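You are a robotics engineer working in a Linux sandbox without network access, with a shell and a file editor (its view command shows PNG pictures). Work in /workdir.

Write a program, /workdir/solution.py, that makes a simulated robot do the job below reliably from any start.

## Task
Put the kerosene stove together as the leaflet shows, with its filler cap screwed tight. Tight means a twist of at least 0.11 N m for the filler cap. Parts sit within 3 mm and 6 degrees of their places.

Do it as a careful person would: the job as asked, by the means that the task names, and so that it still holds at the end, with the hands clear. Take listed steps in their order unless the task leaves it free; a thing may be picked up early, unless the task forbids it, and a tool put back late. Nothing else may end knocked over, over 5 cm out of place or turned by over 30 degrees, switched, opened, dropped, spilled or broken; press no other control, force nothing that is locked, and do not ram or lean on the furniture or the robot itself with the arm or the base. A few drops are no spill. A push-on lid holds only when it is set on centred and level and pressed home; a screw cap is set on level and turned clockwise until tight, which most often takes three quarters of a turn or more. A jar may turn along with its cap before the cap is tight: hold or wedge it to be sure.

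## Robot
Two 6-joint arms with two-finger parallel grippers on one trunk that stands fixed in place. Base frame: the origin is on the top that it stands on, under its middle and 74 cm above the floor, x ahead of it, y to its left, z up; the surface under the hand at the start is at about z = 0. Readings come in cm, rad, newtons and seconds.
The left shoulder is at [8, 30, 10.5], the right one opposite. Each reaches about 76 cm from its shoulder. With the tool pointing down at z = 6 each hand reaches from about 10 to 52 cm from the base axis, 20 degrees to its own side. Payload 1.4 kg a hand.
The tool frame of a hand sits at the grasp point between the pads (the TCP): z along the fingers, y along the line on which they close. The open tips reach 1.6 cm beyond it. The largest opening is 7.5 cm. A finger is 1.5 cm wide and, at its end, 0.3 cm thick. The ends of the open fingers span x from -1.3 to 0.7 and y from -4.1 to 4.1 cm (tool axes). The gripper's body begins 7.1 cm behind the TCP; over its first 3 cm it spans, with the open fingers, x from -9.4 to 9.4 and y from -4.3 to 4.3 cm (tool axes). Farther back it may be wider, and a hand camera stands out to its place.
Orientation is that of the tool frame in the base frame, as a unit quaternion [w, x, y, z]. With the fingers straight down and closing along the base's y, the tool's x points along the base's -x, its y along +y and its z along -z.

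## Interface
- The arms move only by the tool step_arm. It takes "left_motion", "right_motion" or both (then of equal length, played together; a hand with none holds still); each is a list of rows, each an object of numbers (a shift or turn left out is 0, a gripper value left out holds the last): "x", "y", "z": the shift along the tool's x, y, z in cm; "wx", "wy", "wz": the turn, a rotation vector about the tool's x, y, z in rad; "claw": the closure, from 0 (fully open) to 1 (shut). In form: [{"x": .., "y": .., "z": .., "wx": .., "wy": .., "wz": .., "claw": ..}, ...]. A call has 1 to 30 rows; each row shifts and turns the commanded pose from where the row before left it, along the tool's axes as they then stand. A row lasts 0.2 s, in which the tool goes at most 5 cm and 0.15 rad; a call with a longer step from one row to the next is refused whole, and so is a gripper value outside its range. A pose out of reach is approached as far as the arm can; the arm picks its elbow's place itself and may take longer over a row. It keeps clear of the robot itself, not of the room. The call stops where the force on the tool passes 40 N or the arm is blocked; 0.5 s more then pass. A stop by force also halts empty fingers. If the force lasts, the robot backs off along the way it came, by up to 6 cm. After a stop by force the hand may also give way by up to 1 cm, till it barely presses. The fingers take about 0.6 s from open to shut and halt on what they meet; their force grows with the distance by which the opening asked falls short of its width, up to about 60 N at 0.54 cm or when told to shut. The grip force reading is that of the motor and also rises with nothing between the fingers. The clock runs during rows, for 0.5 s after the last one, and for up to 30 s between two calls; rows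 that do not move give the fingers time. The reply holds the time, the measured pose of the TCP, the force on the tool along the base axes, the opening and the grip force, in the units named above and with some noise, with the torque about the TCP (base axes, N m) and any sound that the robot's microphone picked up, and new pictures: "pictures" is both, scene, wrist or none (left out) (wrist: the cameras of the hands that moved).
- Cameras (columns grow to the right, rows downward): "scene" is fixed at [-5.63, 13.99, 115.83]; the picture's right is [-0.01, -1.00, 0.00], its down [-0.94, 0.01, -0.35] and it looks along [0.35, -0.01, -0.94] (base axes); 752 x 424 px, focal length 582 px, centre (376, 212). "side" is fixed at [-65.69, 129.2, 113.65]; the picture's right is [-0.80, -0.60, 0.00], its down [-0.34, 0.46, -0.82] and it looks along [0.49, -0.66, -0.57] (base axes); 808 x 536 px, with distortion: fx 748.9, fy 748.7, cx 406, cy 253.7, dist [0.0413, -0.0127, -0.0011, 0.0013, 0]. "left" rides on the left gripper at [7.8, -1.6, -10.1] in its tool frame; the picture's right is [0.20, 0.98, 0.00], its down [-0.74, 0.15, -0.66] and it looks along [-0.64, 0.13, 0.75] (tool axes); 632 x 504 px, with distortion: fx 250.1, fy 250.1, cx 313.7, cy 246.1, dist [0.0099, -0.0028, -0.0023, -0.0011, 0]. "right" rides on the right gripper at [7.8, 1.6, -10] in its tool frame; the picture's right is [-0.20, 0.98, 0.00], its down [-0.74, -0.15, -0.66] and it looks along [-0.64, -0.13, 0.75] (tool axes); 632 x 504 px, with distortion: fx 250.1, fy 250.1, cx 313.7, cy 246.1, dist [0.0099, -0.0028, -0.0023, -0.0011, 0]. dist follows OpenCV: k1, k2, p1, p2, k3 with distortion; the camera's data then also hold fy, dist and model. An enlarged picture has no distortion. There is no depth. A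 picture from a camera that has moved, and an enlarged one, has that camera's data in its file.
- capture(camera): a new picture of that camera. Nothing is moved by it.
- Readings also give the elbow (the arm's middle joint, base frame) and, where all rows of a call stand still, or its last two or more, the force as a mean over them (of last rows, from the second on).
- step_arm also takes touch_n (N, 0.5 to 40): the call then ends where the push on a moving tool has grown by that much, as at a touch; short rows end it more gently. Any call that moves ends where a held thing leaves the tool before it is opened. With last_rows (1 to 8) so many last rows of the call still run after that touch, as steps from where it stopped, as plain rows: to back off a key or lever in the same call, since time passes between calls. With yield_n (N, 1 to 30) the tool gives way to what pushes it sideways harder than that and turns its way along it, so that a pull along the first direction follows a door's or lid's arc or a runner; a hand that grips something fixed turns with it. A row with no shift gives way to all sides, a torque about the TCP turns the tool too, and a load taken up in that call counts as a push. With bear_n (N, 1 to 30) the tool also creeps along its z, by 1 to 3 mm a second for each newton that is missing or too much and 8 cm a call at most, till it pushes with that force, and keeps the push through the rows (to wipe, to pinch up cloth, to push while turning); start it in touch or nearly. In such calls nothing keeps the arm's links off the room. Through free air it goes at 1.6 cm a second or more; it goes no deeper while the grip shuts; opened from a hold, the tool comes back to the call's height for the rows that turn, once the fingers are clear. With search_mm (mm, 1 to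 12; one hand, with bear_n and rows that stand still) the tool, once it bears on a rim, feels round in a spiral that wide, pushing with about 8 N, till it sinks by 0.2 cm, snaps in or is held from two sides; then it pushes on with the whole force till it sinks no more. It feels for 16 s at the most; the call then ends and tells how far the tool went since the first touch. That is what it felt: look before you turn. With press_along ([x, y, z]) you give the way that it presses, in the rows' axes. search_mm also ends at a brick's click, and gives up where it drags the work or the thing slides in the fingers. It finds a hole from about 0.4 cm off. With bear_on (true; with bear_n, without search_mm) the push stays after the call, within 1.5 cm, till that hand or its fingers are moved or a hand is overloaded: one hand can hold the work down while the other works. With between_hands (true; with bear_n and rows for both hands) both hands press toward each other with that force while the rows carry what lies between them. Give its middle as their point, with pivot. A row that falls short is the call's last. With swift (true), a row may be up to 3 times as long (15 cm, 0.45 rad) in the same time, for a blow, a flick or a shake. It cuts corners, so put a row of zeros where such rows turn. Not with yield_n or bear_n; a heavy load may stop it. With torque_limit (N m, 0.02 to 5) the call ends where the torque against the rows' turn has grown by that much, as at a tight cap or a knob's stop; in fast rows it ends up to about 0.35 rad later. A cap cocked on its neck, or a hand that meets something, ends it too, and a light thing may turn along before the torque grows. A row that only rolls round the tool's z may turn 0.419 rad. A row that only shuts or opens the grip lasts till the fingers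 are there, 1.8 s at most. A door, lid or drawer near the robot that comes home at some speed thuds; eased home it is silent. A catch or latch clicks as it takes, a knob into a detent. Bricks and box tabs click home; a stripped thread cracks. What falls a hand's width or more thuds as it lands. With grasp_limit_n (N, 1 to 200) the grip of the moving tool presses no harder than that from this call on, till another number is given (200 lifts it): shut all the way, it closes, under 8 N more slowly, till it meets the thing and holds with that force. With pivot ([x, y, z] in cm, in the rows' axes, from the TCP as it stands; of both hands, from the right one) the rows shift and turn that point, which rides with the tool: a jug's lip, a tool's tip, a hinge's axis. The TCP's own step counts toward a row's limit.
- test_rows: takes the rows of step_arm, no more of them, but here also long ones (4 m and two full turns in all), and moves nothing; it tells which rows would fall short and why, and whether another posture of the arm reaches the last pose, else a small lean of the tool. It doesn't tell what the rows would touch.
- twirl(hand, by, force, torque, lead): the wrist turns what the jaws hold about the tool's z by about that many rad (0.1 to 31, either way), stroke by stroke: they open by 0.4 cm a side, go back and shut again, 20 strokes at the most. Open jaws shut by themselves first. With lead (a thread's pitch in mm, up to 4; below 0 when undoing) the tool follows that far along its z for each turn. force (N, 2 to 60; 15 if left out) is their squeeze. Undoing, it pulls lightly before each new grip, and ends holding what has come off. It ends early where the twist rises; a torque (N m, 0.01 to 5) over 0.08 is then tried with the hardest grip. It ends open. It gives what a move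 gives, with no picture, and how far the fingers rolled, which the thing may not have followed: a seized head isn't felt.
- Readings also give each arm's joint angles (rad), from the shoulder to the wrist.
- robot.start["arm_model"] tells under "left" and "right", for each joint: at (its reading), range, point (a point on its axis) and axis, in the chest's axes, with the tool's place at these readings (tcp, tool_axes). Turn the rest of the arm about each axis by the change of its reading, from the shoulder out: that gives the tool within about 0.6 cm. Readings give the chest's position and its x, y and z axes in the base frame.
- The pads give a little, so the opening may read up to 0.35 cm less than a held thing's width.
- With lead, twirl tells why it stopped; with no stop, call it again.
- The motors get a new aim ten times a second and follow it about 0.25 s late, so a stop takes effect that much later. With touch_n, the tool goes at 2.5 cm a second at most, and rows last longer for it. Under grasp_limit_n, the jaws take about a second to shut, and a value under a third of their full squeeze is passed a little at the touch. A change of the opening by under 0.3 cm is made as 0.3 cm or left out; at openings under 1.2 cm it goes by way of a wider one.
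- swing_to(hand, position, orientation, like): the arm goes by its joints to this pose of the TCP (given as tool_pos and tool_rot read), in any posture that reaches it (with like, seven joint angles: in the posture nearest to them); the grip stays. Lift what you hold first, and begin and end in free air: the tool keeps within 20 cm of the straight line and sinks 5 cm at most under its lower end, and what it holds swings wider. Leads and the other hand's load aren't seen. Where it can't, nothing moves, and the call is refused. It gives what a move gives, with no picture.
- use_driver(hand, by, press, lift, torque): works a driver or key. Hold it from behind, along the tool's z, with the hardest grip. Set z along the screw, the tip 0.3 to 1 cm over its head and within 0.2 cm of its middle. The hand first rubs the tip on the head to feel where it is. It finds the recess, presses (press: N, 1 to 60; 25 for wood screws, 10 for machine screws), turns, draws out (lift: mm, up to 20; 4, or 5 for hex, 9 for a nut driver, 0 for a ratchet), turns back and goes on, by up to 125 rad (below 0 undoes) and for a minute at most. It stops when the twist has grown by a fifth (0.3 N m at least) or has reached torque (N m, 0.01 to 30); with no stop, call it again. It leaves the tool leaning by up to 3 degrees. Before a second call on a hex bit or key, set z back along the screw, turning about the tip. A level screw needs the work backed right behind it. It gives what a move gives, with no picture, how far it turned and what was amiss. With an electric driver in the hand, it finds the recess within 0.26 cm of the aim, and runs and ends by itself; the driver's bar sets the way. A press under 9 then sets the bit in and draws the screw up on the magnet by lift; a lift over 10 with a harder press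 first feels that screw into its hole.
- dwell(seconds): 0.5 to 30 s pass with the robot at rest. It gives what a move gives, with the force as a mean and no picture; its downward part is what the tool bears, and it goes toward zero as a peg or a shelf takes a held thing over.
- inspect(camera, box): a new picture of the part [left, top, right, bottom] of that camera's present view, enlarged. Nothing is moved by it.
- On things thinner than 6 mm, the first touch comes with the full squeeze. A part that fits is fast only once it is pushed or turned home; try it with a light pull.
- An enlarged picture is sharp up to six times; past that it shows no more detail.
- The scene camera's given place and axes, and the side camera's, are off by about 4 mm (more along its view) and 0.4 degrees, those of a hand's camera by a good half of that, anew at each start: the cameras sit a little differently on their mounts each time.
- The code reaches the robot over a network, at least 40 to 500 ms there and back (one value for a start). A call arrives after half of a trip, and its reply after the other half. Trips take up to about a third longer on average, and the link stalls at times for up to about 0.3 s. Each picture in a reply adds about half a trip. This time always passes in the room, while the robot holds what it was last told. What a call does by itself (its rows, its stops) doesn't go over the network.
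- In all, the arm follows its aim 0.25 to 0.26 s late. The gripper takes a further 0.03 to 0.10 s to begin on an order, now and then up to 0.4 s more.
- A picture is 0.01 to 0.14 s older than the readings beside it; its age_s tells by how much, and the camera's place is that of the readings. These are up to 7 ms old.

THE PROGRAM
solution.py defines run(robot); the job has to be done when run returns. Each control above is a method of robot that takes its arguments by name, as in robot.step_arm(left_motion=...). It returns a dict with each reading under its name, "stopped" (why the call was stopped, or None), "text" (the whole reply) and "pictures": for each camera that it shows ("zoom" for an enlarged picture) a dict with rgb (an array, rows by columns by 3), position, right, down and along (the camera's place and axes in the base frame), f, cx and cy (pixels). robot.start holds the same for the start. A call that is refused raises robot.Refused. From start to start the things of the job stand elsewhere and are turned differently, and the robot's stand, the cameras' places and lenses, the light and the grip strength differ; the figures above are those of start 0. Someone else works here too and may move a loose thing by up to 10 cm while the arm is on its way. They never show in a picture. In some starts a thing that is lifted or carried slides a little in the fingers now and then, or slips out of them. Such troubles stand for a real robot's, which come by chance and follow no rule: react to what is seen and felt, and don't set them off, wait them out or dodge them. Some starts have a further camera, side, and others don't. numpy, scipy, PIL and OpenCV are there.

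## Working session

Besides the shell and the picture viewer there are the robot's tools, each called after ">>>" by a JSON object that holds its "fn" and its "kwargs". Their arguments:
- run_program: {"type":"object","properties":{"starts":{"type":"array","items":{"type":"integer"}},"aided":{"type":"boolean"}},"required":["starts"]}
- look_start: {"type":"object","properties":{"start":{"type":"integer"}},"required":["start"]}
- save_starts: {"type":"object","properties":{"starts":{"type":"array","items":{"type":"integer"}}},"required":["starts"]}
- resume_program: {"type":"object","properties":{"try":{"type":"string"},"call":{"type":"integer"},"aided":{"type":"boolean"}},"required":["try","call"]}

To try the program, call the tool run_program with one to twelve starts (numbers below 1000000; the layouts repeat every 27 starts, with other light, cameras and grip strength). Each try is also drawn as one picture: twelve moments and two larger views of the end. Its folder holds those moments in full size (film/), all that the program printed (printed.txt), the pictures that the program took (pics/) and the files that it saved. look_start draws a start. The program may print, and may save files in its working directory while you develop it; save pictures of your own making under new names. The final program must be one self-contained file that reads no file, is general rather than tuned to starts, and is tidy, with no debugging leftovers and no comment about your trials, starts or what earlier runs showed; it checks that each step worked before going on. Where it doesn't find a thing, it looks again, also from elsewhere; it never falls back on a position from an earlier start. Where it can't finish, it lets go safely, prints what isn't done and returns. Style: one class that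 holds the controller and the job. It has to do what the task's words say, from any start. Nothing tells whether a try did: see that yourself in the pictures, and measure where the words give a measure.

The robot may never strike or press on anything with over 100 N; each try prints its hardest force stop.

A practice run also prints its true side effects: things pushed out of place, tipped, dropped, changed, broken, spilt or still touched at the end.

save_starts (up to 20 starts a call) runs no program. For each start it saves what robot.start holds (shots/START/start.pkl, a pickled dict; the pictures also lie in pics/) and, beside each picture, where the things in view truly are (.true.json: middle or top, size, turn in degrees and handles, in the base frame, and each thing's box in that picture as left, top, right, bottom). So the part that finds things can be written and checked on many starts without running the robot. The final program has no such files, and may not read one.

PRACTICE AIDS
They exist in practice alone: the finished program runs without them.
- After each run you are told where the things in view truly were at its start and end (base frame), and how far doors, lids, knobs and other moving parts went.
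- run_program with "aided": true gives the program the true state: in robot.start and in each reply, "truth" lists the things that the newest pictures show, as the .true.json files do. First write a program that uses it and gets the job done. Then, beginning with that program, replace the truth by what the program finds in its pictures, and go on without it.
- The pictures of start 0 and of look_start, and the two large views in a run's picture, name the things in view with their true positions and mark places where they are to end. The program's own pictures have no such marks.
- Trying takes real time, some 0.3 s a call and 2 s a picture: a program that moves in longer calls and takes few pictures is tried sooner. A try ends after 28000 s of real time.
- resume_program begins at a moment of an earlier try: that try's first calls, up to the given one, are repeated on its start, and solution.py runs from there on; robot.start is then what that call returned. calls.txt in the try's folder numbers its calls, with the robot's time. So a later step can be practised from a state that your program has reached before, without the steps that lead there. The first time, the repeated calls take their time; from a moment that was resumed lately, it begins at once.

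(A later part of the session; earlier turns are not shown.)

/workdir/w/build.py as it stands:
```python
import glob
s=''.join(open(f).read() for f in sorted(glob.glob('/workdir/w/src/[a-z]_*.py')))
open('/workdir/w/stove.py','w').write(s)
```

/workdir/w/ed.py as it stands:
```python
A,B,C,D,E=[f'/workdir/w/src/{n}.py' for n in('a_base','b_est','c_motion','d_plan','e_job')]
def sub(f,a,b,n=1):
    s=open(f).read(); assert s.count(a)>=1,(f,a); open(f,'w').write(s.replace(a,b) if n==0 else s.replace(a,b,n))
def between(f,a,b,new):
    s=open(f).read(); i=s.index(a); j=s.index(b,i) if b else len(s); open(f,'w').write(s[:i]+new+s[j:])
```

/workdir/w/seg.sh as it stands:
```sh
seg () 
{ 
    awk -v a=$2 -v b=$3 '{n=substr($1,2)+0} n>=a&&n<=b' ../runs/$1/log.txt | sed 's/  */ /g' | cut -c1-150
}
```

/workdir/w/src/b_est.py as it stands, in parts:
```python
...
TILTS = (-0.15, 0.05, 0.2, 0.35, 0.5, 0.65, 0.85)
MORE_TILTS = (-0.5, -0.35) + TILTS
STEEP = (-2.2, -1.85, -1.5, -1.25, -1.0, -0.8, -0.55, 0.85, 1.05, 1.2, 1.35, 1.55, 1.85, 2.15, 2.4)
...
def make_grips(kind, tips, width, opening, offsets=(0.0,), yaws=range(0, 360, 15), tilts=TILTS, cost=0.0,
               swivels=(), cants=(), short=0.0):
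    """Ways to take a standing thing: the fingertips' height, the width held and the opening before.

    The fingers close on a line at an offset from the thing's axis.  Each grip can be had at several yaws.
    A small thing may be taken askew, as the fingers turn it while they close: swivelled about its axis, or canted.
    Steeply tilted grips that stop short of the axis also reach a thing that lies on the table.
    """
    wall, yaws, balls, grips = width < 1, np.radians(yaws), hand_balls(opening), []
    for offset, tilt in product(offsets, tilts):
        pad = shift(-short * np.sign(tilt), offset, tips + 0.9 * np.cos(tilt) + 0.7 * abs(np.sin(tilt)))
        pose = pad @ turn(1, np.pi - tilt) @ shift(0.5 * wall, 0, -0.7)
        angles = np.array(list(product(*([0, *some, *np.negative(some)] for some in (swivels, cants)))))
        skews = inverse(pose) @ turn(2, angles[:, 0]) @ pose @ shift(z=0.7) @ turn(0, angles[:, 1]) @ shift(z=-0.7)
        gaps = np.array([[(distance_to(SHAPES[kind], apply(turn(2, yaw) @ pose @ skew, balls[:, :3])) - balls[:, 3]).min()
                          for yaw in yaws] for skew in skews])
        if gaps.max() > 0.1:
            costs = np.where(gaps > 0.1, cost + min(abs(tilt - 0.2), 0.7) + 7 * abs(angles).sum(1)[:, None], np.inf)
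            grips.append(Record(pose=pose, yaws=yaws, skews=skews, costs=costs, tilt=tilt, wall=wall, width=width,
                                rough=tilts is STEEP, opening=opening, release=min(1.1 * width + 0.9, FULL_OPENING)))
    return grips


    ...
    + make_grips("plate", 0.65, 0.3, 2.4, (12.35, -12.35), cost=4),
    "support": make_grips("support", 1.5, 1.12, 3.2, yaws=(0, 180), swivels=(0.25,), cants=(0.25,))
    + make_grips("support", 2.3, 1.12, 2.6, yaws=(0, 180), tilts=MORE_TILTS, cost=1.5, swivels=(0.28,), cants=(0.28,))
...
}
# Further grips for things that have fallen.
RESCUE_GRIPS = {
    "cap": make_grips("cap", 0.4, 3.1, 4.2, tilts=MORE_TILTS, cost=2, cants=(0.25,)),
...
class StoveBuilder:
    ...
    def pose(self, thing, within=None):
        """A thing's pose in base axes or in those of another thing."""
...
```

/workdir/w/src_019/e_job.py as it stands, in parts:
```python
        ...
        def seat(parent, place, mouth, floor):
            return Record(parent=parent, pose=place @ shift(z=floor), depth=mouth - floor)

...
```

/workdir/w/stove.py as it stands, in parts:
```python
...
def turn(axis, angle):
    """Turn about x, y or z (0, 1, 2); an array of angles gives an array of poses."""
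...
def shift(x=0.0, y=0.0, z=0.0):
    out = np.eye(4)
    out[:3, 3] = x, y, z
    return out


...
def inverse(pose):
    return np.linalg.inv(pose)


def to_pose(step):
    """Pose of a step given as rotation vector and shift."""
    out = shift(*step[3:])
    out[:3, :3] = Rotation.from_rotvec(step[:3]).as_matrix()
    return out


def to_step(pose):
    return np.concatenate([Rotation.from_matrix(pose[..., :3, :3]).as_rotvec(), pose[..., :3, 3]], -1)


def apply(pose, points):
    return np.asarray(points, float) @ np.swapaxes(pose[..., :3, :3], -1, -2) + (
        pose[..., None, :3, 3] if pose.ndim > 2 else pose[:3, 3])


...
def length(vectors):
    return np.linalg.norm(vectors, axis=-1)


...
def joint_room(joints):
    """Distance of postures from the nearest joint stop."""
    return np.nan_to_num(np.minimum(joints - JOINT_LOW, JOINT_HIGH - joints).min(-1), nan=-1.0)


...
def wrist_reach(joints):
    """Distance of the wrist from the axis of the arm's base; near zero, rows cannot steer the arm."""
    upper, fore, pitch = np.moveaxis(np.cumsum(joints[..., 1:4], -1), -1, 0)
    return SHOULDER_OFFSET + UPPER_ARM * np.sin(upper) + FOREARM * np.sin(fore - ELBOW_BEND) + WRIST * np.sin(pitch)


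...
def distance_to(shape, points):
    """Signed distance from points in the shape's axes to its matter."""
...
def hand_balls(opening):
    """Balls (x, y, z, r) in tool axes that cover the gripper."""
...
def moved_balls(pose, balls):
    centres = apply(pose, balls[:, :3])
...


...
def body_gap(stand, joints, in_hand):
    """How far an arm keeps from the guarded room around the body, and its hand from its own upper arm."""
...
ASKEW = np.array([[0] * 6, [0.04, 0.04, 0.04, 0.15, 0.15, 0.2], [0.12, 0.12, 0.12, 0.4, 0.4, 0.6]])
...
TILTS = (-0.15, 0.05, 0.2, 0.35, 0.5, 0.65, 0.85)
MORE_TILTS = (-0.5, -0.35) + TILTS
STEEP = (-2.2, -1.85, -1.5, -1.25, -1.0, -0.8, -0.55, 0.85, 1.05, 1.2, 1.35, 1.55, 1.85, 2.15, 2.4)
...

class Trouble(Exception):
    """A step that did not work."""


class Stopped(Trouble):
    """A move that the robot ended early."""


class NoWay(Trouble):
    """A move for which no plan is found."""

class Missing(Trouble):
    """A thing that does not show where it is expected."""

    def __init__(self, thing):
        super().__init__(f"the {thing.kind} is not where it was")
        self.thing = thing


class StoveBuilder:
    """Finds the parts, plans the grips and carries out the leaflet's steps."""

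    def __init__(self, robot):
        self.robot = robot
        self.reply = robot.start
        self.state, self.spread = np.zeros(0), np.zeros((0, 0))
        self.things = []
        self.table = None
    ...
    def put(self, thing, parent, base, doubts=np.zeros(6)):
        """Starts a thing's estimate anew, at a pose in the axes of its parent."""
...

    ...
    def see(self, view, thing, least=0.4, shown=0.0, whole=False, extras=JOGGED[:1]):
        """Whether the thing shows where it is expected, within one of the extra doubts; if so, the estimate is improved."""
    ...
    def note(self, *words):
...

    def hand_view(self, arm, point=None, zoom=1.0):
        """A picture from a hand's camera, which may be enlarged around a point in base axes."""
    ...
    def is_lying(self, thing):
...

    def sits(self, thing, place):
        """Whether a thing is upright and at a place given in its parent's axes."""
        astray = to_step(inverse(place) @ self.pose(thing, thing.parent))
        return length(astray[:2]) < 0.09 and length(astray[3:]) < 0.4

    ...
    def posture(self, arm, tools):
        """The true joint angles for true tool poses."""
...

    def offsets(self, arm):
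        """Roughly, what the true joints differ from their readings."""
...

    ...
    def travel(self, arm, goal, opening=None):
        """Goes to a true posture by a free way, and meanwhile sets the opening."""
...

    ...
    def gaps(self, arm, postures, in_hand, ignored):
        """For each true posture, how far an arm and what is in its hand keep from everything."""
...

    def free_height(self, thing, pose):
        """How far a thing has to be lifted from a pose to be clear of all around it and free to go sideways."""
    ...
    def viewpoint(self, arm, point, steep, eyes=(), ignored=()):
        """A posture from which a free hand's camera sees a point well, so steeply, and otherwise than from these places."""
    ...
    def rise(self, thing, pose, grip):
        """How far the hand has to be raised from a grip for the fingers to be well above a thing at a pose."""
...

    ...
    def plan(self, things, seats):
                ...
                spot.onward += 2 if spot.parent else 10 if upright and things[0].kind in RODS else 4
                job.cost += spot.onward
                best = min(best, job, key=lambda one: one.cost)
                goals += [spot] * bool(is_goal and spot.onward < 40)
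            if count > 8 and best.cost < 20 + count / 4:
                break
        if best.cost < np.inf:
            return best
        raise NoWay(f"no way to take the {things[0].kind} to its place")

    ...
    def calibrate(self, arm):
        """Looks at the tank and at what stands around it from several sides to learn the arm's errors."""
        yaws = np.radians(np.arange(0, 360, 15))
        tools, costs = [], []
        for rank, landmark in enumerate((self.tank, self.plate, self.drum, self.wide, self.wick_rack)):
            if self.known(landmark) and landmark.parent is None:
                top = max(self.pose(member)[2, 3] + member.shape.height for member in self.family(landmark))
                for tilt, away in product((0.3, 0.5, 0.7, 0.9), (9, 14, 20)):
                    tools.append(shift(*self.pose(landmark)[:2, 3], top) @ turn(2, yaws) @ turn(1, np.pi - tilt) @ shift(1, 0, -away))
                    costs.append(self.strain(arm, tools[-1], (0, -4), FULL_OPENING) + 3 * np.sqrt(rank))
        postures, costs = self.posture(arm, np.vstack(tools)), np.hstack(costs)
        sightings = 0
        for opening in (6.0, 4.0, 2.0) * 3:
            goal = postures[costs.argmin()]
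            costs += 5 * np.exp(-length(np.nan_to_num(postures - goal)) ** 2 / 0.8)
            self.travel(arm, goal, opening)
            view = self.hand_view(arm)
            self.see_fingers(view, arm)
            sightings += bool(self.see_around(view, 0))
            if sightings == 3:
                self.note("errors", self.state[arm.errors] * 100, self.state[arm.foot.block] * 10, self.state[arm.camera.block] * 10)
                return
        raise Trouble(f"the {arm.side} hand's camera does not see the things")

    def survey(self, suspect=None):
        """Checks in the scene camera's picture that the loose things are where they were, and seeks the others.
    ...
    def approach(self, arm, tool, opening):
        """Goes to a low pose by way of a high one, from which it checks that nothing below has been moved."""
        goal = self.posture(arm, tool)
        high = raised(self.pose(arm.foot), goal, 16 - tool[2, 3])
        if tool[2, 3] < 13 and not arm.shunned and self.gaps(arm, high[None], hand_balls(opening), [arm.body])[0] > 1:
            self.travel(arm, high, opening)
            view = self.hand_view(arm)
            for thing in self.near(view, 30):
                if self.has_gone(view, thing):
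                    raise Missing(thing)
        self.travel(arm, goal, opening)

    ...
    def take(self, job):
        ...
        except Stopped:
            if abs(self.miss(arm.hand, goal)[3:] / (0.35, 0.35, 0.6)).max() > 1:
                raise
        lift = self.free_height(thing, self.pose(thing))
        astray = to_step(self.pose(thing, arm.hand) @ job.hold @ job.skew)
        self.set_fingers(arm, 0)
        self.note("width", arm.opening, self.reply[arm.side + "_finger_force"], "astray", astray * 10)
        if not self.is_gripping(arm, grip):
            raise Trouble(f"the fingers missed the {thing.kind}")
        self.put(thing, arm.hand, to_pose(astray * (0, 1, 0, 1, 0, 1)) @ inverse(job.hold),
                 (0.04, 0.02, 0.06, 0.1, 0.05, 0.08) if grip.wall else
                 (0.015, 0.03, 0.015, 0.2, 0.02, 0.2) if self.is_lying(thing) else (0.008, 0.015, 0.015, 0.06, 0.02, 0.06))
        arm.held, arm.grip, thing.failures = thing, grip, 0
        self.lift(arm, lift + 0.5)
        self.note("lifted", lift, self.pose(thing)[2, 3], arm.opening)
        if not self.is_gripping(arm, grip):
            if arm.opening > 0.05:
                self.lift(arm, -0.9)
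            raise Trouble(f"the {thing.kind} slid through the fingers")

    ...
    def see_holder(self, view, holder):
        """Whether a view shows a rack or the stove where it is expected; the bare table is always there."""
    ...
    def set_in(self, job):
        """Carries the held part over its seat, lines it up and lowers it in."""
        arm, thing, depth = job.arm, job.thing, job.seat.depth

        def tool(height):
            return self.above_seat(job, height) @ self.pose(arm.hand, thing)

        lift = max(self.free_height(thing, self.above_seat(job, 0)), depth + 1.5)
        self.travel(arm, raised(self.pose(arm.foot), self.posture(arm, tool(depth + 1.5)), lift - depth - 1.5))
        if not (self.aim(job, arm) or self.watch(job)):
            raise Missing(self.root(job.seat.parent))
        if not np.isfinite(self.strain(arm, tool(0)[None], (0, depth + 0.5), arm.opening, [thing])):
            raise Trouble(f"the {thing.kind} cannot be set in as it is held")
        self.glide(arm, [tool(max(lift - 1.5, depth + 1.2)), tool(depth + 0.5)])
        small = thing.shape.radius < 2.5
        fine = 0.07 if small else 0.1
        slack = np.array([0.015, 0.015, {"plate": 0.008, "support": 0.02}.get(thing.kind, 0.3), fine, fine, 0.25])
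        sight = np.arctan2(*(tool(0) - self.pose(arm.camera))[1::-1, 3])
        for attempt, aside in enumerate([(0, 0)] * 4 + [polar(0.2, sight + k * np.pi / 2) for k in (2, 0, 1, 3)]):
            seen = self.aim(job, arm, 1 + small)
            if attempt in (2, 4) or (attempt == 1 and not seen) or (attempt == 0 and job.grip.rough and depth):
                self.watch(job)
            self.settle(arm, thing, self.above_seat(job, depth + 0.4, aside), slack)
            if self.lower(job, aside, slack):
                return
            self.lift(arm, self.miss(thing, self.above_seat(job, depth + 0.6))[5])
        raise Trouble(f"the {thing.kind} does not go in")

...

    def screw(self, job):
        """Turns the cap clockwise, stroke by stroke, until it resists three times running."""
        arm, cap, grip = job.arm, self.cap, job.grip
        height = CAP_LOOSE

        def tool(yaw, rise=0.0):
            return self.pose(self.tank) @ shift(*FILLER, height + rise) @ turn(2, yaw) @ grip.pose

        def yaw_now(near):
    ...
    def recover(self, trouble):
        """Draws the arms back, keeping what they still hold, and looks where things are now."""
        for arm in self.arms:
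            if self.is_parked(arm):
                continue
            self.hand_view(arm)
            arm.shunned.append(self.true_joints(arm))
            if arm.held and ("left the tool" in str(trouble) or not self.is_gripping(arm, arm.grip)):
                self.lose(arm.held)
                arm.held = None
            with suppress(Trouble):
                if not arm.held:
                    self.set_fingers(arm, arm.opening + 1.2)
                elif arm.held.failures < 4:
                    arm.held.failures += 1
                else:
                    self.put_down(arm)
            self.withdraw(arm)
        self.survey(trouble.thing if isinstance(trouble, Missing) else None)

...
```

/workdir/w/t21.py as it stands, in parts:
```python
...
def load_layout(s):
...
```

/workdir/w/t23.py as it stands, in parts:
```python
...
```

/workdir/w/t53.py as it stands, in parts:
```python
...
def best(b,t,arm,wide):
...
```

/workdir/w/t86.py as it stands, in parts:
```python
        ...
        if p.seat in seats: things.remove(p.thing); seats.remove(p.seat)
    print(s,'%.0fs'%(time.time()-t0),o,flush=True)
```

```bash
cd /workdir/w; for r in 014_start26 017_start26 014_start14 017_start16; do echo "## $r"; grep -E "find support|===== support|TROUBLE|put together|Not in" ../runs/$r/log.txt | sed 's/  */ /g' | cut -c1-110 | uniq | head -12; done; . ./seg.sh; grep -A22 "===== support.*RELAY" ../runs/017_start26/log.txt | sed 's/  */ /g' | cut -c1-120
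```

```text
## 014_start26
[14] find support [ 0. 0. 1.58 12.96 31.13 0. ]
[14] find support [ 0. 0. 2.49 20.49 55.21 0. ]
[14] find support [-0. 0. 1.57 35. 61.99 0. ]
[56] TROUBLE the stove is not where it was
[193] TROUBLE the wick tube does not sit in its place
[210] TROUBLE the wick tube is not where it was
[476] TROUBLE stopped in row 4 (left hand): the held thing left the tool; the commanded pose is now the measur
[601] ===== support left 3.58 tilt 0.85 w 1.12 t 856.6 
[622] ===== support left 2.85 tilt 0.5 w 1.12 t 886.7 
[666] TROUBLE the support does not go in
[679] ===== support left 4.29 tilt 0.5 w 1.12 t 940.8 
[711] TROUBLE the support does not go in
## 017_start26
[14] find support [ 0. 0. 2.49 20.41 55.18 0. ]
[14] find support [ 0. 0. 1.58 12.89 31.14 0. ]
[14] find support [-0. 0. 1.57 34.91 61.94 0. ]
[281] TROUBLE stopped in row 5 (right hand): the held thing left the tool; the commanded pose is now the measu
[321] TROUBLE stopped in row 3 (left hand): the held thing left the tool; the commanded pose is now the measur
[464] ===== support left 3.3 tilt 0.65 w 1.12 t 776.8 
[503] ===== support left 3.16 tilt 0.65 w 1.12 t 837.5 
[526] ===== support left 25.1 tilt -0.5 w 1.12 t 873.2 RELAY [-3. 12.]
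[529] TROUBLE out of reach
[544] ===== support left 29.07 tilt -0.5 w 1.12 t 894.4 RELAY [-3. 12.]
[545] TROUBLE out of reach
[559] ===== support left 31.62 tilt -0.5 w 1.12 t 915.8 RELAY [-3. 12.]
## 014_start14
[14] find support [-0. -0. 3.03 25.49 55.1 0. ]
[14] find support [ 0. -0. 0.64 5.89 53.68 0. ]
[14] find support [ 0. -0. 2.89 14.6 34.39 -0. ]
[265] TROUBLE the stove is not where it was
[290] TROUBLE the wide sleeve is not where it was
[442] ===== support left 2.92 tilt 0.65 w 1.12 t 625.8 
[461] ===== support left 4.53 tilt 0.65 w 4.3 t 650.5 
[509] TROUBLE the support does not go in
[522] ===== support left 4.7 tilt 0.65 w 4.3 t 698.9 
[558] TROUBLE the support does not go in
[571] ===== support left 7.68 tilt 0.65 w 4.3 t 728.1 
[607] TROUBLE the support does not go in
## 017_start16
[14] find support [-0. -0. 1.98 16.25 70.96 -0. ]
[14] find support [-0. -0. 2.17 15.37 32.73 0. ]
[14] find support [-0. -0. 0.89 30.39 71.61 0. ]
[296] TROUBLE stopped in row 1 (left hand): the held thing left the tool; the commanded pose is now the measur
[315] TROUBLE the spreader is not where it was
[422] ===== support left 3.31 tilt 0.85 w 1.12 t 686.0 
[445] ===== support left 3.03 tilt 0.65 w 1.12 t 718.3 
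[483] ===== support left 12.04 tilt 0.35 w 1.12 t 779.4 RELAY [24. 6.]
[499] ===== support left 3.52 tilt 0.85 w 1.12 t 816.1 
The stove is put together.
[526] ===== support left 25.1 tilt -0.5 w 1.12 t 873.2 RELAY [-3. 12.]
[528] check tank 0.0 0.0 0.0
[528] check leg rack 0.78 0.86 2.85
[528] check support 0.67 1.0 2.51
[529] TEXT step_arm left hand out of reach, approached as far as the arm can: row 5 (row 5: the arm would meet the robot
[529] TROUBLE out of reach
[544] check tank 0.68 0.37 16.07
[544] check wick rack 0.73 1.0 1.18
[544] check leg rack 0.69 1.0 0.47
[544] check support 0.79 1.0 0.86
[544] ===== support left 29.07 tilt -0.5 w 1.12 t 894.4 RELAY [-3. 12.]
[545] TEXT step_arm left hand out of reach, approached as far as the arm can: row 15 (row 15: the arm would meet the rob
[545] TROUBLE out of reach
[548] TEXT step_arm left hand out of reach, approached as far as the arm can: row 2 (row 2: the arm would meet the robot
[559] check tank 0.67 0.37 15.59
[559] check wick rack 0.73 1.0 1.16
[559] check leg rack 0.69 1.0 0.45
[559] check support 0.79 1.0 0.81
[559] ===== support left 31.62 tilt -0.5 w 1.12 t 915.8 RELAY [-3. 12.]
[561] TEXT step_arm left hand out of reach, approached as far as the arm can: row 15 (row 15: the arm would meet the rob
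[561] TROUBLE out of reach
[564] TEXT step_arm left hand out of reach, approached as far as the arm can: row 1 (row 1: the arm would meet the robot
[576] check tank 0.67 0.37 15.71
[576] check wick rack 0.74 1.0 1.17
[576] check leg rack 0.69 1.0 0.48
[576] check support 0.79 1.0 0.8
[576] ===== support left 33.29 tilt -0.35 w 1.12 t 940.4 RELAY [-3. 12.]
[577] TEXT step_arm left hand out of reach, approached as far as the arm can: row 15 (row 15: the arm would meet the rob
[577] TROUBLE out of reach
[580] TEXT step_arm left hand out of reach, approached as far as the arm can: row 1 (row 1: the arm would meet the robot
[591] check tank 0.67 0.37 15.59
[591] check wick rack 0.73 1.0 1.18
[591] check leg rack 0.68 1.0 0.48
[591] check support 0.78 1.0 0.78
[591] ===== support left 35.8 tilt -0.35 w 1.12 t 965.4 RELAY [-3. 12.]
[593] TEXT step_arm left hand out of reach, approached as far as the arm can: row 15 (row 15: the arm would meet the rob
[593] TROUBLE out of reach
[596] TEXT step_arm left hand out of reach, approached as far as the arm can: row 1 (row 1: the arm would meet the robot
[608] check tank 0.67 0.37 15.58
[608] check wick rack 0.72 1.0 1.17
[608] check leg rack 0.68 1.0 0.48
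[608] check support 0.77 1.0 0.84
[608] ===== support left 38.25 tilt -0.5 w 1.12 t 991.8 RELAY [-3. 12.]
[609] TEXT step_arm left hand out of reach, approached as far as the arm can: row 15 (row 15: the arm would meet the rob
[609] TROUBLE out of reach
[612] TEXT step_arm left hand out of reach, approached as far as the arm can: row 1 (row 1: the arm would meet the robot
[623] check tank 0.67 0.37 15.52
[623] check wick rack 0.73 1.0 1.16
[623] check leg rack 0.68 1.0 0.48
[623] check support 0.79 1.0 0.86
[623] ===== support left 39.93 tilt -0.35 w 1.12 t 1018.1 RELAY [-3. 12.]
[625] TEXT step_arm left hand out of reach, approached as far as the arm can: row 15 (row 15: the arm would meet the rob
[625] TROUBLE out of reach
[628] TEXT step_arm left hand out of reach, approached as far as the arm can: row 1 (row 1: the arm would meet the robot
[640] check tank 0.68 0.37 15.73
[640] check wick rack 0.73 1.0 1.18
[640] check leg rack 0.69 1.0 0.46
[640] check support 0.78 1.0 0.82
[640] ===== support left 42.48 tilt -0.35 w 1.12 t 1046.8 RELAY [-3. 12.]
[641] TEXT step_arm left hand out of reach, approached as far as the arm can: row 15 (row 15: the arm would meet the rob
[641] TROUBLE out of reach
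[644] TEXT step_arm left hand out of reach, approached as far as the arm can: row 1 (row 1: the arm would meet the robot
[656] check tank 0.67 0.37 15.82
[656] check wick rack 0.73 1.0 1.17
[656] check leg rack 0.69 1.0 0.47
[656] check support 0.79 1.0 0.84
[656] ===== support left 45.02 tilt -0.5 w 1.12 t 1075.2 RELAY [-3. 12.]
[657] TEXT step_arm left hand out of reach, approached as far as the arm can: row 15 (row 15: the arm would meet the rob
[657] TROUBLE out of reach
[660] TEXT step_arm left hand out of reach, approached as far as the arm can: row 2 (row 2: the arm would meet the robot
[671] check tank 0.68 0.37 15.73
[671] check wick rack 0.73 1.0 1.16
[671] check leg rack 0.69 1.0 0.43
[671] check support 0.78 1.0 0.86
[671] ===== support left 46.77 tilt -0.35 w 1.12 t 1102.7 RELAY [-3. 12.]
[673] TEXT step_arm left hand out of reach, approached as far as the arm can: row 16 (row 16: the arm would meet the rob
[673] TROUBLE out of reach
[676] TEXT step_arm left hand out of reach, approached as far as the arm can: row 1 (row 1: the arm would meet the robot
[688] check tank 0.68 0.37 15.66
[688] check wick rack 0.73 1.0 1.15
[688] check leg rack 0.69 1.0 0.43
[688] check support 0.8 1.0 0.84
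[688] ===== support left 49.31 tilt -0.35 w 1.12 t 1132.2 RELAY [-3. 12.]
[689] TEXT step_arm left hand out of reach, approached as far as the arm can: row 15 (row 15: the arm would meet the rob
[689] TROUBLE out of reach
[692] TEXT step_arm left hand out of reach, approached as far as the arm can: row 1 (row 1: the arm would meet the robot
[703] check tank 0.68 0.37 16.21
[703] check wick rack 0.73 1.0 1.17
[703] check leg rack 0.67 1.0 0.47
[703] check support 0.77 1.0 0.77
[703] ===== support left 51.8 tilt -0.5 w 1.12 t 1162.1 RELAY [-3. 12.]
[705] TEXT step_arm left hand out of reach, approached as far as the arm can: row 15 (row 15: the arm would meet the rob
[705] TROUBLE out of reach
[708] TEXT step_arm left hand out of reach, approached as far as the arm can: row 1 (row 1: the arm would meet the robot
[720] check tank 0.67 0.37 15.65
[720] check wick rack 0.73 1.0 1.17
[720] check leg rack 0.68 1.0 0.49
[720] check support 0.79 1.0 0.85
[720] ===== support left 53.55 tilt -0.35 w 1.12 t 1193.5 RELAY [-3. 12.]
[721] TEXT step_arm left hand out of reach, approached as far as the arm can: row 15 (row 15: the arm would meet the rob
[721] TROUBLE out of reach
[724] TEXT step_arm left hand out of reach, approached as far as the arm can: row 1 (row 1: the arm would meet the robot
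[736] check tank 0.67 0.37 16.16
[736] check wick rack 0.73 1.0 1.17
[736] check leg rack 0.69 1.0 0.48
[736] check support 0.79 1.0 0.82
Stopped, as the support could not be put in place.
Not in place: support
cpu 219.127782837
```

```bash
cd /workdir/w; cat > t89.py <<'E'
from t21 import *
np.set_printoptions(precision=2)
rnd=np.random.default_rng(0)
def tools_of(P,end):
    tips,tilt,sw,ca,al,ac,flip=P.T; n=len(P)
    pad=np.tile(np.eye(4),(n,1,1)); pad[:,0,3]=al*(not end); pad[:,1,3]=ac; pad[:,2,3]=tips+.9*np.cos(tilt)+.7*abs(np.sin(tilt))
    return turn(2,np.pi*(flip>0)+end*np.pi/2)@pad@turn(2,sw)@turn(1,np.pi-tilt)@turn(0,ca)@shift(0,0,-.7)
for s,x,y in ((26,12,31),(16,13,33),(14,14,35)):
    b=load_layout(s)
    for things,seats in b.steps[:-1]:
        for t,z in zip(things,seats): b.put(t,z.parent,z.pose); t.seat=z
    t=min(b.supports,key=lambda t:length(b.pose(t)[:2,3]-(x,y))); at=b.pose(t); print(s,to_step(at)[2:5])
    for u in b.supports:
        if u is not t: u.base=None
    for a,(end,op),w in product(b.arms,((0,2.6),(0,3.4),(1,5.8)),(0.8,)):
        lo=np.array([1.5,-1.4,-.9,-.7,-1.3,-.5,-1]); hi=np.array([2.5,1.2,.9,.7,1.3,.5,1])
        if end: lo[2],hi[2]=-.1,.1
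        P=rnd.uniform(lo,hi,(6000,7)); H=hand_balls(op)
        for it in range(7):
            L=tools_of(P,end); own=(distance_to(t.shape,moved_balls(L,H)[...,:3].reshape(-1,3)).reshape(len(P),-1)-H[:,3]).min(1)
            J=np.array([b.posture(a,shift(z=h)@at@L) for h in (0,4)]); room=joint_room(J-b.offsets(a)).min(0); k=(room>0)&(own>.15)
            if not k.any(): break
            P,J,room=P[k],J[:,k],room[k]; gap=b.gaps(a,J,H,[t]+[x.body for x in b.arms]).min(0); reach=wrist_reach(J).min(0)
            m=np.minimum(np.minimum(gap,1.2),np.minimum(10*room-.25,(reach-6)/2))-w*abs(P[:,2:4]).sum(1); o=np.argsort(-m)[:30]; best=P[o[0]],gap[o[0]],room[o[0]],reach[o[0]]
            P=np.clip(np.repeat(P[o],40,0)+rnd.normal(0,.1*.7**it,(len(o)*40,7))*(hi-lo)*(np.arange(len(o)*40)%40>0)[:,None],lo,hi)
        else: print('  ',a.side,'FE'[end],op,best[0],'gap %.2f room %.2f reach %.0f'%best[1:])
E
python3 t89.py
```

```text
26 [ 1.58 12.88 31.13]
   left F 2.6 [ 2.21 -0.56 -0.   -0.22  1.3  -0.5  -0.78] gap -0.19 room 0.11 reach 19
   left F 3.4 [ 1.61 -0.41 -0.01 -0.36  1.3  -0.5  -0.81] gap -0.35 room 0.12 reach 19
   left E 5.8 [ 2.48 -0.97  0.02  0.    1.28 -0.15  0.94] gap -0.27 room 0.01 reach 24
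   right F 2.6 [ 2.5   0.94 -0.02 -0.31 -1.29 -0.48 -0.95] gap 1.02 room 0.82 reach 51
   right F 3.4 [ 2.36  0.96  0.02 -0.3   0.14 -0.5  -0.52] gap 0.74 room 0.73 reach 52
   right E 5.8 [ 1.75  0.19  0.08 -0.63  0.07 -0.48  0.03] gap -0.10 room 0.61 reach 51
16 [ 2.17 15.41 32.75]
   left F 2.6 [ 1.7  -0.38 -0.48 -0.15  1.3  -0.22 -0.92] gap 1.21 room 0.18 reach 18
   left F 3.4 [ 2.31 -0.39 -0.42 -0.18  0.71 -0.47 -0.2 ] gap 1.20 room 0.15 reach 18
   left E 5.8 [ 1.5  -0.78  0.   -0.02 -1.3   0.48  0.02] gap 0.42 room 0.07 reach 25
   right F 2.6 [ 1.92  0.73 -0.56 -0.05 -1.3   0.05 -0.16] gap 1.12 room 0.15 reach 55
   right F 3.4 [ 2.47  0.81 -0.6  -0.06 -1.26 -0.12 -0.1 ] gap 1.21 room 0.45 reach 53
   right E 5.8 [ 2.5   0.43 -0.06 -0.55  0.09 -0.46  1.  ] gap -0.19 room 0.01 reach 55
14 [ 2.89 14.51 35.2 ]
   left F 2.6 [ 2.14 -0.37 -0.    0.22  1.3   0.5   0.78] gap 1.23 room 0.15 reach 22
   left F 3.4 [ 2.35 -0.02 -0.01  0.21  0.08  0.5   0.6 ] gap 1.22 room 0.20 reach 16
   left E 5.8 [ 2.2  -0.22  0.   -0.28 -0.45 -0.5   0.85] gap 1.21 room 0.16 reach 19
   right F 2.6 [ 1.97  0.48  0.21  0.67 -1.1   0.43 -0.76] gap -1.82 room 0.19 reach 55
   right F 3.4 [ 2.14  0.3   0.46  0.7  -1.3   0.45 -0.99] gap -1.36 room 0.09 reach 55
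   right E 5.8 [ 1.91  0.82  0.09 -0.22  0.39 -0.5   0.79] gap -0.18 room 0.01 reach 56
```

```bash
cd /workdir/w; python3 - <<'E'
from ed import *
sub(B,"        skews = inverse(pose) @ turn(2, angles[:, 0]) @ pose @ shift(z=0.7) @ turn(0, angles[:, 1]) @ shift(z=-0.7)\n",
"""        hinge = shift(z=0.7 + 0.6 * tips * (tilts is not STEEP))
        skews = inverse(pose) @ turn(2, angles[:, 0]) @ pose @ hinge @ turn(0, angles[:, 1]) @ inverse(hinge)
""")
sub(B,"MORE_TILTS = (-0.5, -0.35) + TILTS","MORE_TILTS = (-0.7, -0.5, -0.35, *TILTS, 0.75, 0.95)")
between(B,'    "support": make_grips("support", 1.5, 1.12','}\n# Further grips','''    "support": make_grips("support", 1.5, 1.12, 3.2, yaws=(0, 180), tilts=MORE_TILTS[3:], swivels=(0.25,))
    + make_grips("support", 2.2, 1.12, 3.0, yaws=(0, 180), tilts=MORE_TILTS, cost=1.5, swivels=(0.25,), cants=(0.16, 0.32))
    + make_grips("support", 2.0, 1.12, 4.2, yaws=(0, 180), tilts=MORE_TILTS, cost=1.5, swivels=(0.45, 0.65), cants=(0.2,))
    + make_grips("support", 2.0, 4.3, 6.2, yaws=(90, 270), tilts=MORE_TILTS, cost=1.5),
''')
E
python3 build.py; (for k in 1 2 3 4 5; do python3 t86.py 0 1 $k 0.6 0.05; done > /tmp/a0.txt 2>&1 &); for k in 7 8 9 10; do timeout 200 python3 t86.py 0 1 $k 1.0 3; done > /tmp/a1.txt 2>&1; sleep 60; wc -l /tmp/a0.txt /tmp/a1.txt; grep -E "NONE|Err| [lr](1[6-9]|[2-9][0-9])/" /tmp/a0.txt | sort -n; echo; grep -E "NONE|Err" /tmp/a1.txt | sort -n
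```

```text
 126 /tmp/a0.txt
 108 /tmp/a1.txt
 234 total
2 6s  r4/0.7/F r7/0.7/F(0.25,0.00) r17/-0.3/F(0.25,0.00)> r5/0.7/E
14 2s  l4/0.7/F l5/0.7/E NONE[[2.9, 14.1, 35.0]]
14 3s  l4/0.7/F l5/0.7/E l17/0.1/F(-0.02,0.32)> r6/0.8/E
14 3s  l4/0.7/F l5/0.7/E l17/0.1/F(-0.02,0.32)> r6/0.8/E
16 4s  l5/0.9/F l4/0.7/F l17/-0.7/E
16 5s  l4/0.8/F l4/0.7/F l16/0.3/F(-0.11,0.30)> l5/0.9/F
16 6s  l4/0.7/F l4/0.7/F l26/0.1/F(0.02,0.32)> l4/0.8/F
26 3s  l4/0.7/F l4/0.7/F r18/0.9/F(0.26,0.19)> l5/0.7/E
26 4s  l4/0.7/F l4/0.7/F r28/0.9/F(0.26,0.19)> l5/0.7/E
26 4s  l4/0.8/F l4/0.7/F r17/0.9/F(0.16,0.12)> l5/0.7/E

26 1s  l4/0.7/F l4/0.8/F NONE[[3.1, 11.6, 29.8]]
```

```bash
cd /workdir/w; for k in 1 2 3 4 5; do python3 t86.py 0 1 $k 0.6 0.05 14; done | cut -c1-100; cat > /tmp/a.py <<'E'
import sys; sys.path.insert(0,'/workdir/w')
for k in range(1,6):
    sys.argv=['',0,1,k,.6,.05,14]; exec(open('/workdir/w/t86.py').read().replace('print(s,','(s,').replace(',flush=True',''))
    if 'NONE' in o: break
t=things[0]; at=b.pose(t); lift=b.free_height(t,at); a=b.arms[0]; print(lift,a.side,b.offsets(a))
R=[]
for g in GRIPS['support']:
    tools=(at@turn(2,g.yaws)@g.pose@g.skews[:,None]).reshape(-1,4,4); H=(0,lift/2,max(lift,b.rise(t,at,g)))
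    J=np.array([b.posture(a,shift(z=h)@tools) for h in H]); room=joint_room(J-b.offsets(a)).min(0)
    for i in np.flatnonzero(room>0):
        R.append((b.gaps(a,J[:,i],hand_balls(g.opening),[t]+[x.body for x in b.arms]).min(),g.tilt,g.opening,room[i],wrist_reach(J[:,i]).min(),g.costs.ravel()[i],body_gap(a.stand,J[:,i]-b.offsets(a),hand_balls(g.opening)).min()-.85))
print(np.array(sorted(R)[-8:]))
E
python3 /tmp/a.py
```

```text
14 4s  l4/0.7/F l5/0.7/E l17/0.1/F(-0.02,0.32)> r6/0.8/E
14 3s  l4/0.8/F l5/0.7/E l8/0.5/F(-0.15,0.28)
14 4s  l4/0.7/F l5/0.7/E l17/0.1/F(-0.02,0.32)> r6/0.8/E
14 6s  l5/0.5/E l10/0.5/F(-0.40,0.28) l13/0.8/F
14 2s  l4/0.7/F l5/0.7/E NONE[[2.9, 14.1, 35.0]]
1.5 left [ 0.     0.007  0.013 -0.102  0.002 -0.027]
[[-0.465 -0.15   3.     0.102 18.213  5.84  -0.465]
 [-0.462 -0.35   3.     0.055 20.522  4.29  -0.462]
 [-0.378 -0.5    3.     0.055 20.922  3.32  -0.378]
 [-0.372 -0.5    3.     0.022 22.114  4.44  -0.372]
 [-0.357 -0.35   3.     0.052 20.048  6.04  -0.357]
 [-0.327 -0.35   3.     0.062 20.68     inf -0.327]
 [-0.302 -0.5    3.     0.024 22.387    inf -0.302]
 [-0.168 -0.5    3.     0.026 21.507  6.19  -0.168]]
```

```bash
cd /workdir/w; python3 - <<'E'
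from ed import *
sub(B,'''swivels=(0.45, 0.65), cants=(0.2,))
''','''swivels=(0.45, 0.65), cants=(0.2,))
    + make_grips("support", 1.8, 1.12, 3.8, yaws=(0, 180), tilts=MORE_TILTS, cost=4, swivels=(0.25,), cants=(0.45, 0.58))
''')
# suspects
between(B,'class Trouble(Exception):','class Stopped(Trouble):','''class Trouble(Exception):
    """A step that did not work; the suspect is a thing that may not be where it is thought to be."""

    def __init__(self, message, suspect=None):
        super().__init__(message)
        self.suspect = suspect


''')
between(B,'class Missing(Trouble):','class StoveBuilder:','''def missing(thing):
    return Trouble(f"the {thing.kind} is not where it was", thing)


''')
sub(E,'raise Missing(','raise missing(',0)
sub(E,'self.survey(trouble.thing if isinstance(trouble, Missing) else None)','self.survey(trouble.suspect)')
sub(E,'raise Trouble(f"the fingers missed the {thing.kind}")','raise Trouble(f"the fingers missed the {thing.kind}", None if thing.parent else thing)')
sub(D,'raise NoWay(f"no way to take the {things[0].kind} to its place")','raise NoWay(f"there is no way to take the {things[0].kind} to its place", None if things[0].parent else things[0])')
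# held askew
between(E,'        self.put(thing, arm.hand, to_pose(astray','        arm.held, arm.grip, thing.failures','''        doubts = ((0.04, 0.02, 0.06, 0.1, 0.05, 0.08) if grip.wall else (0.015, 0.03, 0.015, 0.2, 0.02, 0.2) if self.is_lying(thing)
                  else np.add((0.008, 0.015, 0.015, 0.06, 0.02, 0.06), length(to_step(job.skew)[:3]) * ASKEW[2]))
        self.put(thing, arm.hand, to_pose(astray * (0, 1, 0, 1, 0, 1)) @ inverse(job.hold), doubts)
''')
# watch
sub(E,'''            if attempt in (2, 4) or (attempt == 1 and not seen) or (attempt == 0 and job.grip.rough and depth):
''','''            if attempt in (2, 4) or (attempt == 1 and not seen) or (attempt < 2 and delicate):
''')
sub(E,'''        small = thing.shape.radius < 2.5
        fine''','''        small, delicate = thing.shape.radius < 2.5, depth and (job.grip.rough or thing.kind == "support")
        fine''')
between(E,'        view = self.hand_view(arm)\n        self.see_holder(view, seat.parent)','    def screw(','''        eyes = []
        for tolerance in (0.55, 0.55, 0.8):
            view = self.hand_view(arm)
            self.see_holder(view, seat.parent)
            seen = self.see(view, thing, 0.35, extras=ASKEW)
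            self.note("seated", to_step(inverse(job.target) @ self.pose(thing, seat.parent)) * 10, "felt", felt * 10, seen)
            if not seat.parent or (seen and self.sits(thing, job.target, tolerance)):
                return
            eyes.append(self.pose(arm.camera)[:3, 3])
            with suppress(NoWay):
                self.travel(arm, self.viewpoint(arm, apply(self.pose(thing), (0, 0, thing.shape.height / 2)), 0.6, eyes, [thing]))
        raise Trouble(f"the {thing.kind} does not sit in its place", None if seen else thing)

''')
sub(B,'def sits(self, thing, place):','def sits(self, thing, place, tolerance=1.0):')
sub(B,'return length(astray[:2]) < 0.09 and length(astray[3:]) < 0.4','return length(astray[:2]) < 0.09 * tolerance and length(astray[3:]) < 0.4 * tolerance')
E
python3 build.py; grep -n "Missing" stove.py; for k in 5 11 12 13 14 15 16 17; do python3 t86.py 0 1 $k 0.4 0.05 14 26 16; done | cut -c1-100 | sort -n
```

```text
14 4s  l4/0.7/F l5/0.7/E l32/-0.5/F(-0.09,0.28)> r6/0.8/E
14 5s  l4/0.7/F l5/0.7/E l17/-0.5/F(0.08,0.14)> r6/0.8/E
14 5s  l4/0.7/F l5/0.7/E l18/0.1/F(-0.02,0.32)> r6/0.8/E
14 5s  l4/0.7/F l5/0.7/E l21/0.1/F(-0.02,0.32)> r8/0.8/E
14 6s  l4/0.7/F l5/0.7/E l17/0.1/F(-0.02,0.32)> r6/0.8/E
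14 7s  l5/0.5/E l6/0.9/F l10/0.5/F(-0.40,0.28)
14 8s  l5/0.7/E l6/0.9/F l12/0.5/F(-0.22,0.39)
14 8s  l5/0.7/E l6/0.9/F l12/0.5/F(-0.22,0.39)
16 4s  l4/0.8/F l7/-0.7/E l4/0.7/F
16 4s  l7/-0.7/E l5/0.8/F l4/0.7/F
16 6s  l4/0.8/F l4/0.7/F l16/0.3/F(-0.11,0.30)> l5/0.9/F
16 6s  l4/0.8/F l4/0.7/F l17/0.3/F(-0.11,0.30)> l5/0.9/F
16 6s  l5/0.9/F l4/0.7/F l15/0.3/F(-0.11,0.30)> l4/0.8/F
16 7s  l5/0.8/F l4/0.7/F l15/0.3/F(-0.11,0.30)> l4/0.7/F
16 7s  l5/0.9/F l4/0.7/F l16/0.3/F(-0.11,0.30)> l4/0.8/F
16 8s  l5/0.9/F l4/0.7/F l16/0.3/F(-0.11,0.30)> l4/0.7/F
26 5s  l4/0.7/F l4/0.7/F r17/0.8/F(0.24,0.21)> l5/0.7/E
26 5s  l4/0.7/F l4/0.7/F r18/0.9/F(0.26,0.19)> l5/0.7/E
26 5s  l4/0.7/F l4/0.8/F r18/0.8/F(0.24,0.21)> l6/0.7/E
26 5s  l4/0.7/F l4/0.8/F r18/0.9/F(0.26,0.19)> l6/0.7/E
26 5s  l4/0.7/F l4/0.8/F r27/0.9/F(0.26,0.19)> l5/0.7/E
26 6s  l4/0.7/F l4/0.7/F r17/0.8/F(0.24,0.21)> l5/0.7/E
26 6s  l4/0.7/F l4/0.7/F r18/0.9/F(0.26,0.19)> l5/0.7/E
26 8s  l4/0.7/F l4/0.5/F l17/-0.3/F(-0.11,0.30)> l5/0.7/E
```

```bash
cd /workdir/w && python3 build.py && python3 smoke.py 2>&1 | tail -20 && (time python3 t23.py 3 2>&1 | tail -15); cat /workdir/solution.py
```

```text
True
[]   rod wick tube [ 25.88 -17.09   5.17] [ 0.22 -0.64 -0.74] [0.26]
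wick tube False 1.426499843597412
[]   rod leg [28.61 18.79  8.7 ] [-0.14  0.57  0.81] [0.12]
leg False 1.6396043300628662
[]    cand [10.8 -3.6  5.7] [0. 0. 1.] 0.87
[]   choose narrow sleeve 0.87
narrow sleeve True 1.0941293239593506
[]    cand [24.   60.9   1.88] [0. 0. 1.] 0.82
[]   choose support 0.82
support True 0.6376590728759766
[]   rod leg [28.55 18.56  7.58] [ 0.04  0.21 -0.98] [0.15 0.15 0.15]
False None
[]   rod leg [79.77 83.97  4.74] [ 0.92 -0.39 -0.02] [0.19 0.19 0.19 0.19]
False None
[]   rod leg [27.93 19.77  7.39] [-0.16 -0.38  0.91] [0.22 0.22 0.22 0.22]
True None
===== leg left 3.4512771725332967 tilt 1.35 w 1.4 t 10.599999999999998 
WATCH [ -7.673 -19.238  15.428]
ok True
===== wick tube left 2.6925022697414125 tilt 0.65 w 1.2 t 267.7999999999977 
===== wick tube left 2.943112432993949 tilt 0.65 w 1.2 t 305.79999999999694 
===== wick tube left 3.035607126331115 tilt 0.65 w 1.2 t 338.1999999999962 
===== drum left 2.6932123398374865 tilt 0.65 w 0.3 t 370.5999999999955 
===== wide sleeve left 3.300036031943676 tilt 0.85 w 0.3 t 403.7999999999949 
===== narrow sleeve left 2.524296976318681 tilt 0.85 w 5.64 t 431.3999999999942 
===== spreader left 2.466173663552178 tilt 0.65 w 1.58 t 455.5999999999935 
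===== leg left 3.3940521854624843 tilt 0.65 w 1.4 t 479.5999999999929 
===== leg left 2.543442013030088 tilt 0.65 w 1.4 t 512.1999999999921 
===== leg left 2.3928548459400805 tilt 0.5 w 1.4 t 546.9999999999957 
===== plate left 3.7167785051895663 tilt 0.5 w 5.95 t 573.5999999999985 
===== support left 3.452197423855671 tilt 0.75 w 1.12 t 604.4000000000015 
===== support left 5.348690404882095 tilt 0.65 w 4.3 t 652.600000000007 
===== support left 5.735191932141958 tilt 0.65 w 1.12 t 695.400000000013 
The stove is put together.
import sys,time,traceback; sys.path.insert(0,'/workdir/w')
from stove import *
from px import Proxy
np.set_printoptions(suppress=True,linewidth=200)
def run(robot):
    so=sys.stdout; sys.stdout=open('log.txt','w')
    import shutil; shutil.copy('/workdir/w/stove.py','stove_used.py')
    b=StoveBuilder(Proxy(robot))
    try: b.build()
    except Exception: traceback.print_exc(file=sys.stdout); so.write('EXCEPTION\n')
    finally: print('cpu',time.process_time()); sys.stdout.flush(); sys.stdout=so
real	0m23.981s
user	0m24.209s
sys	0m0.232s
```

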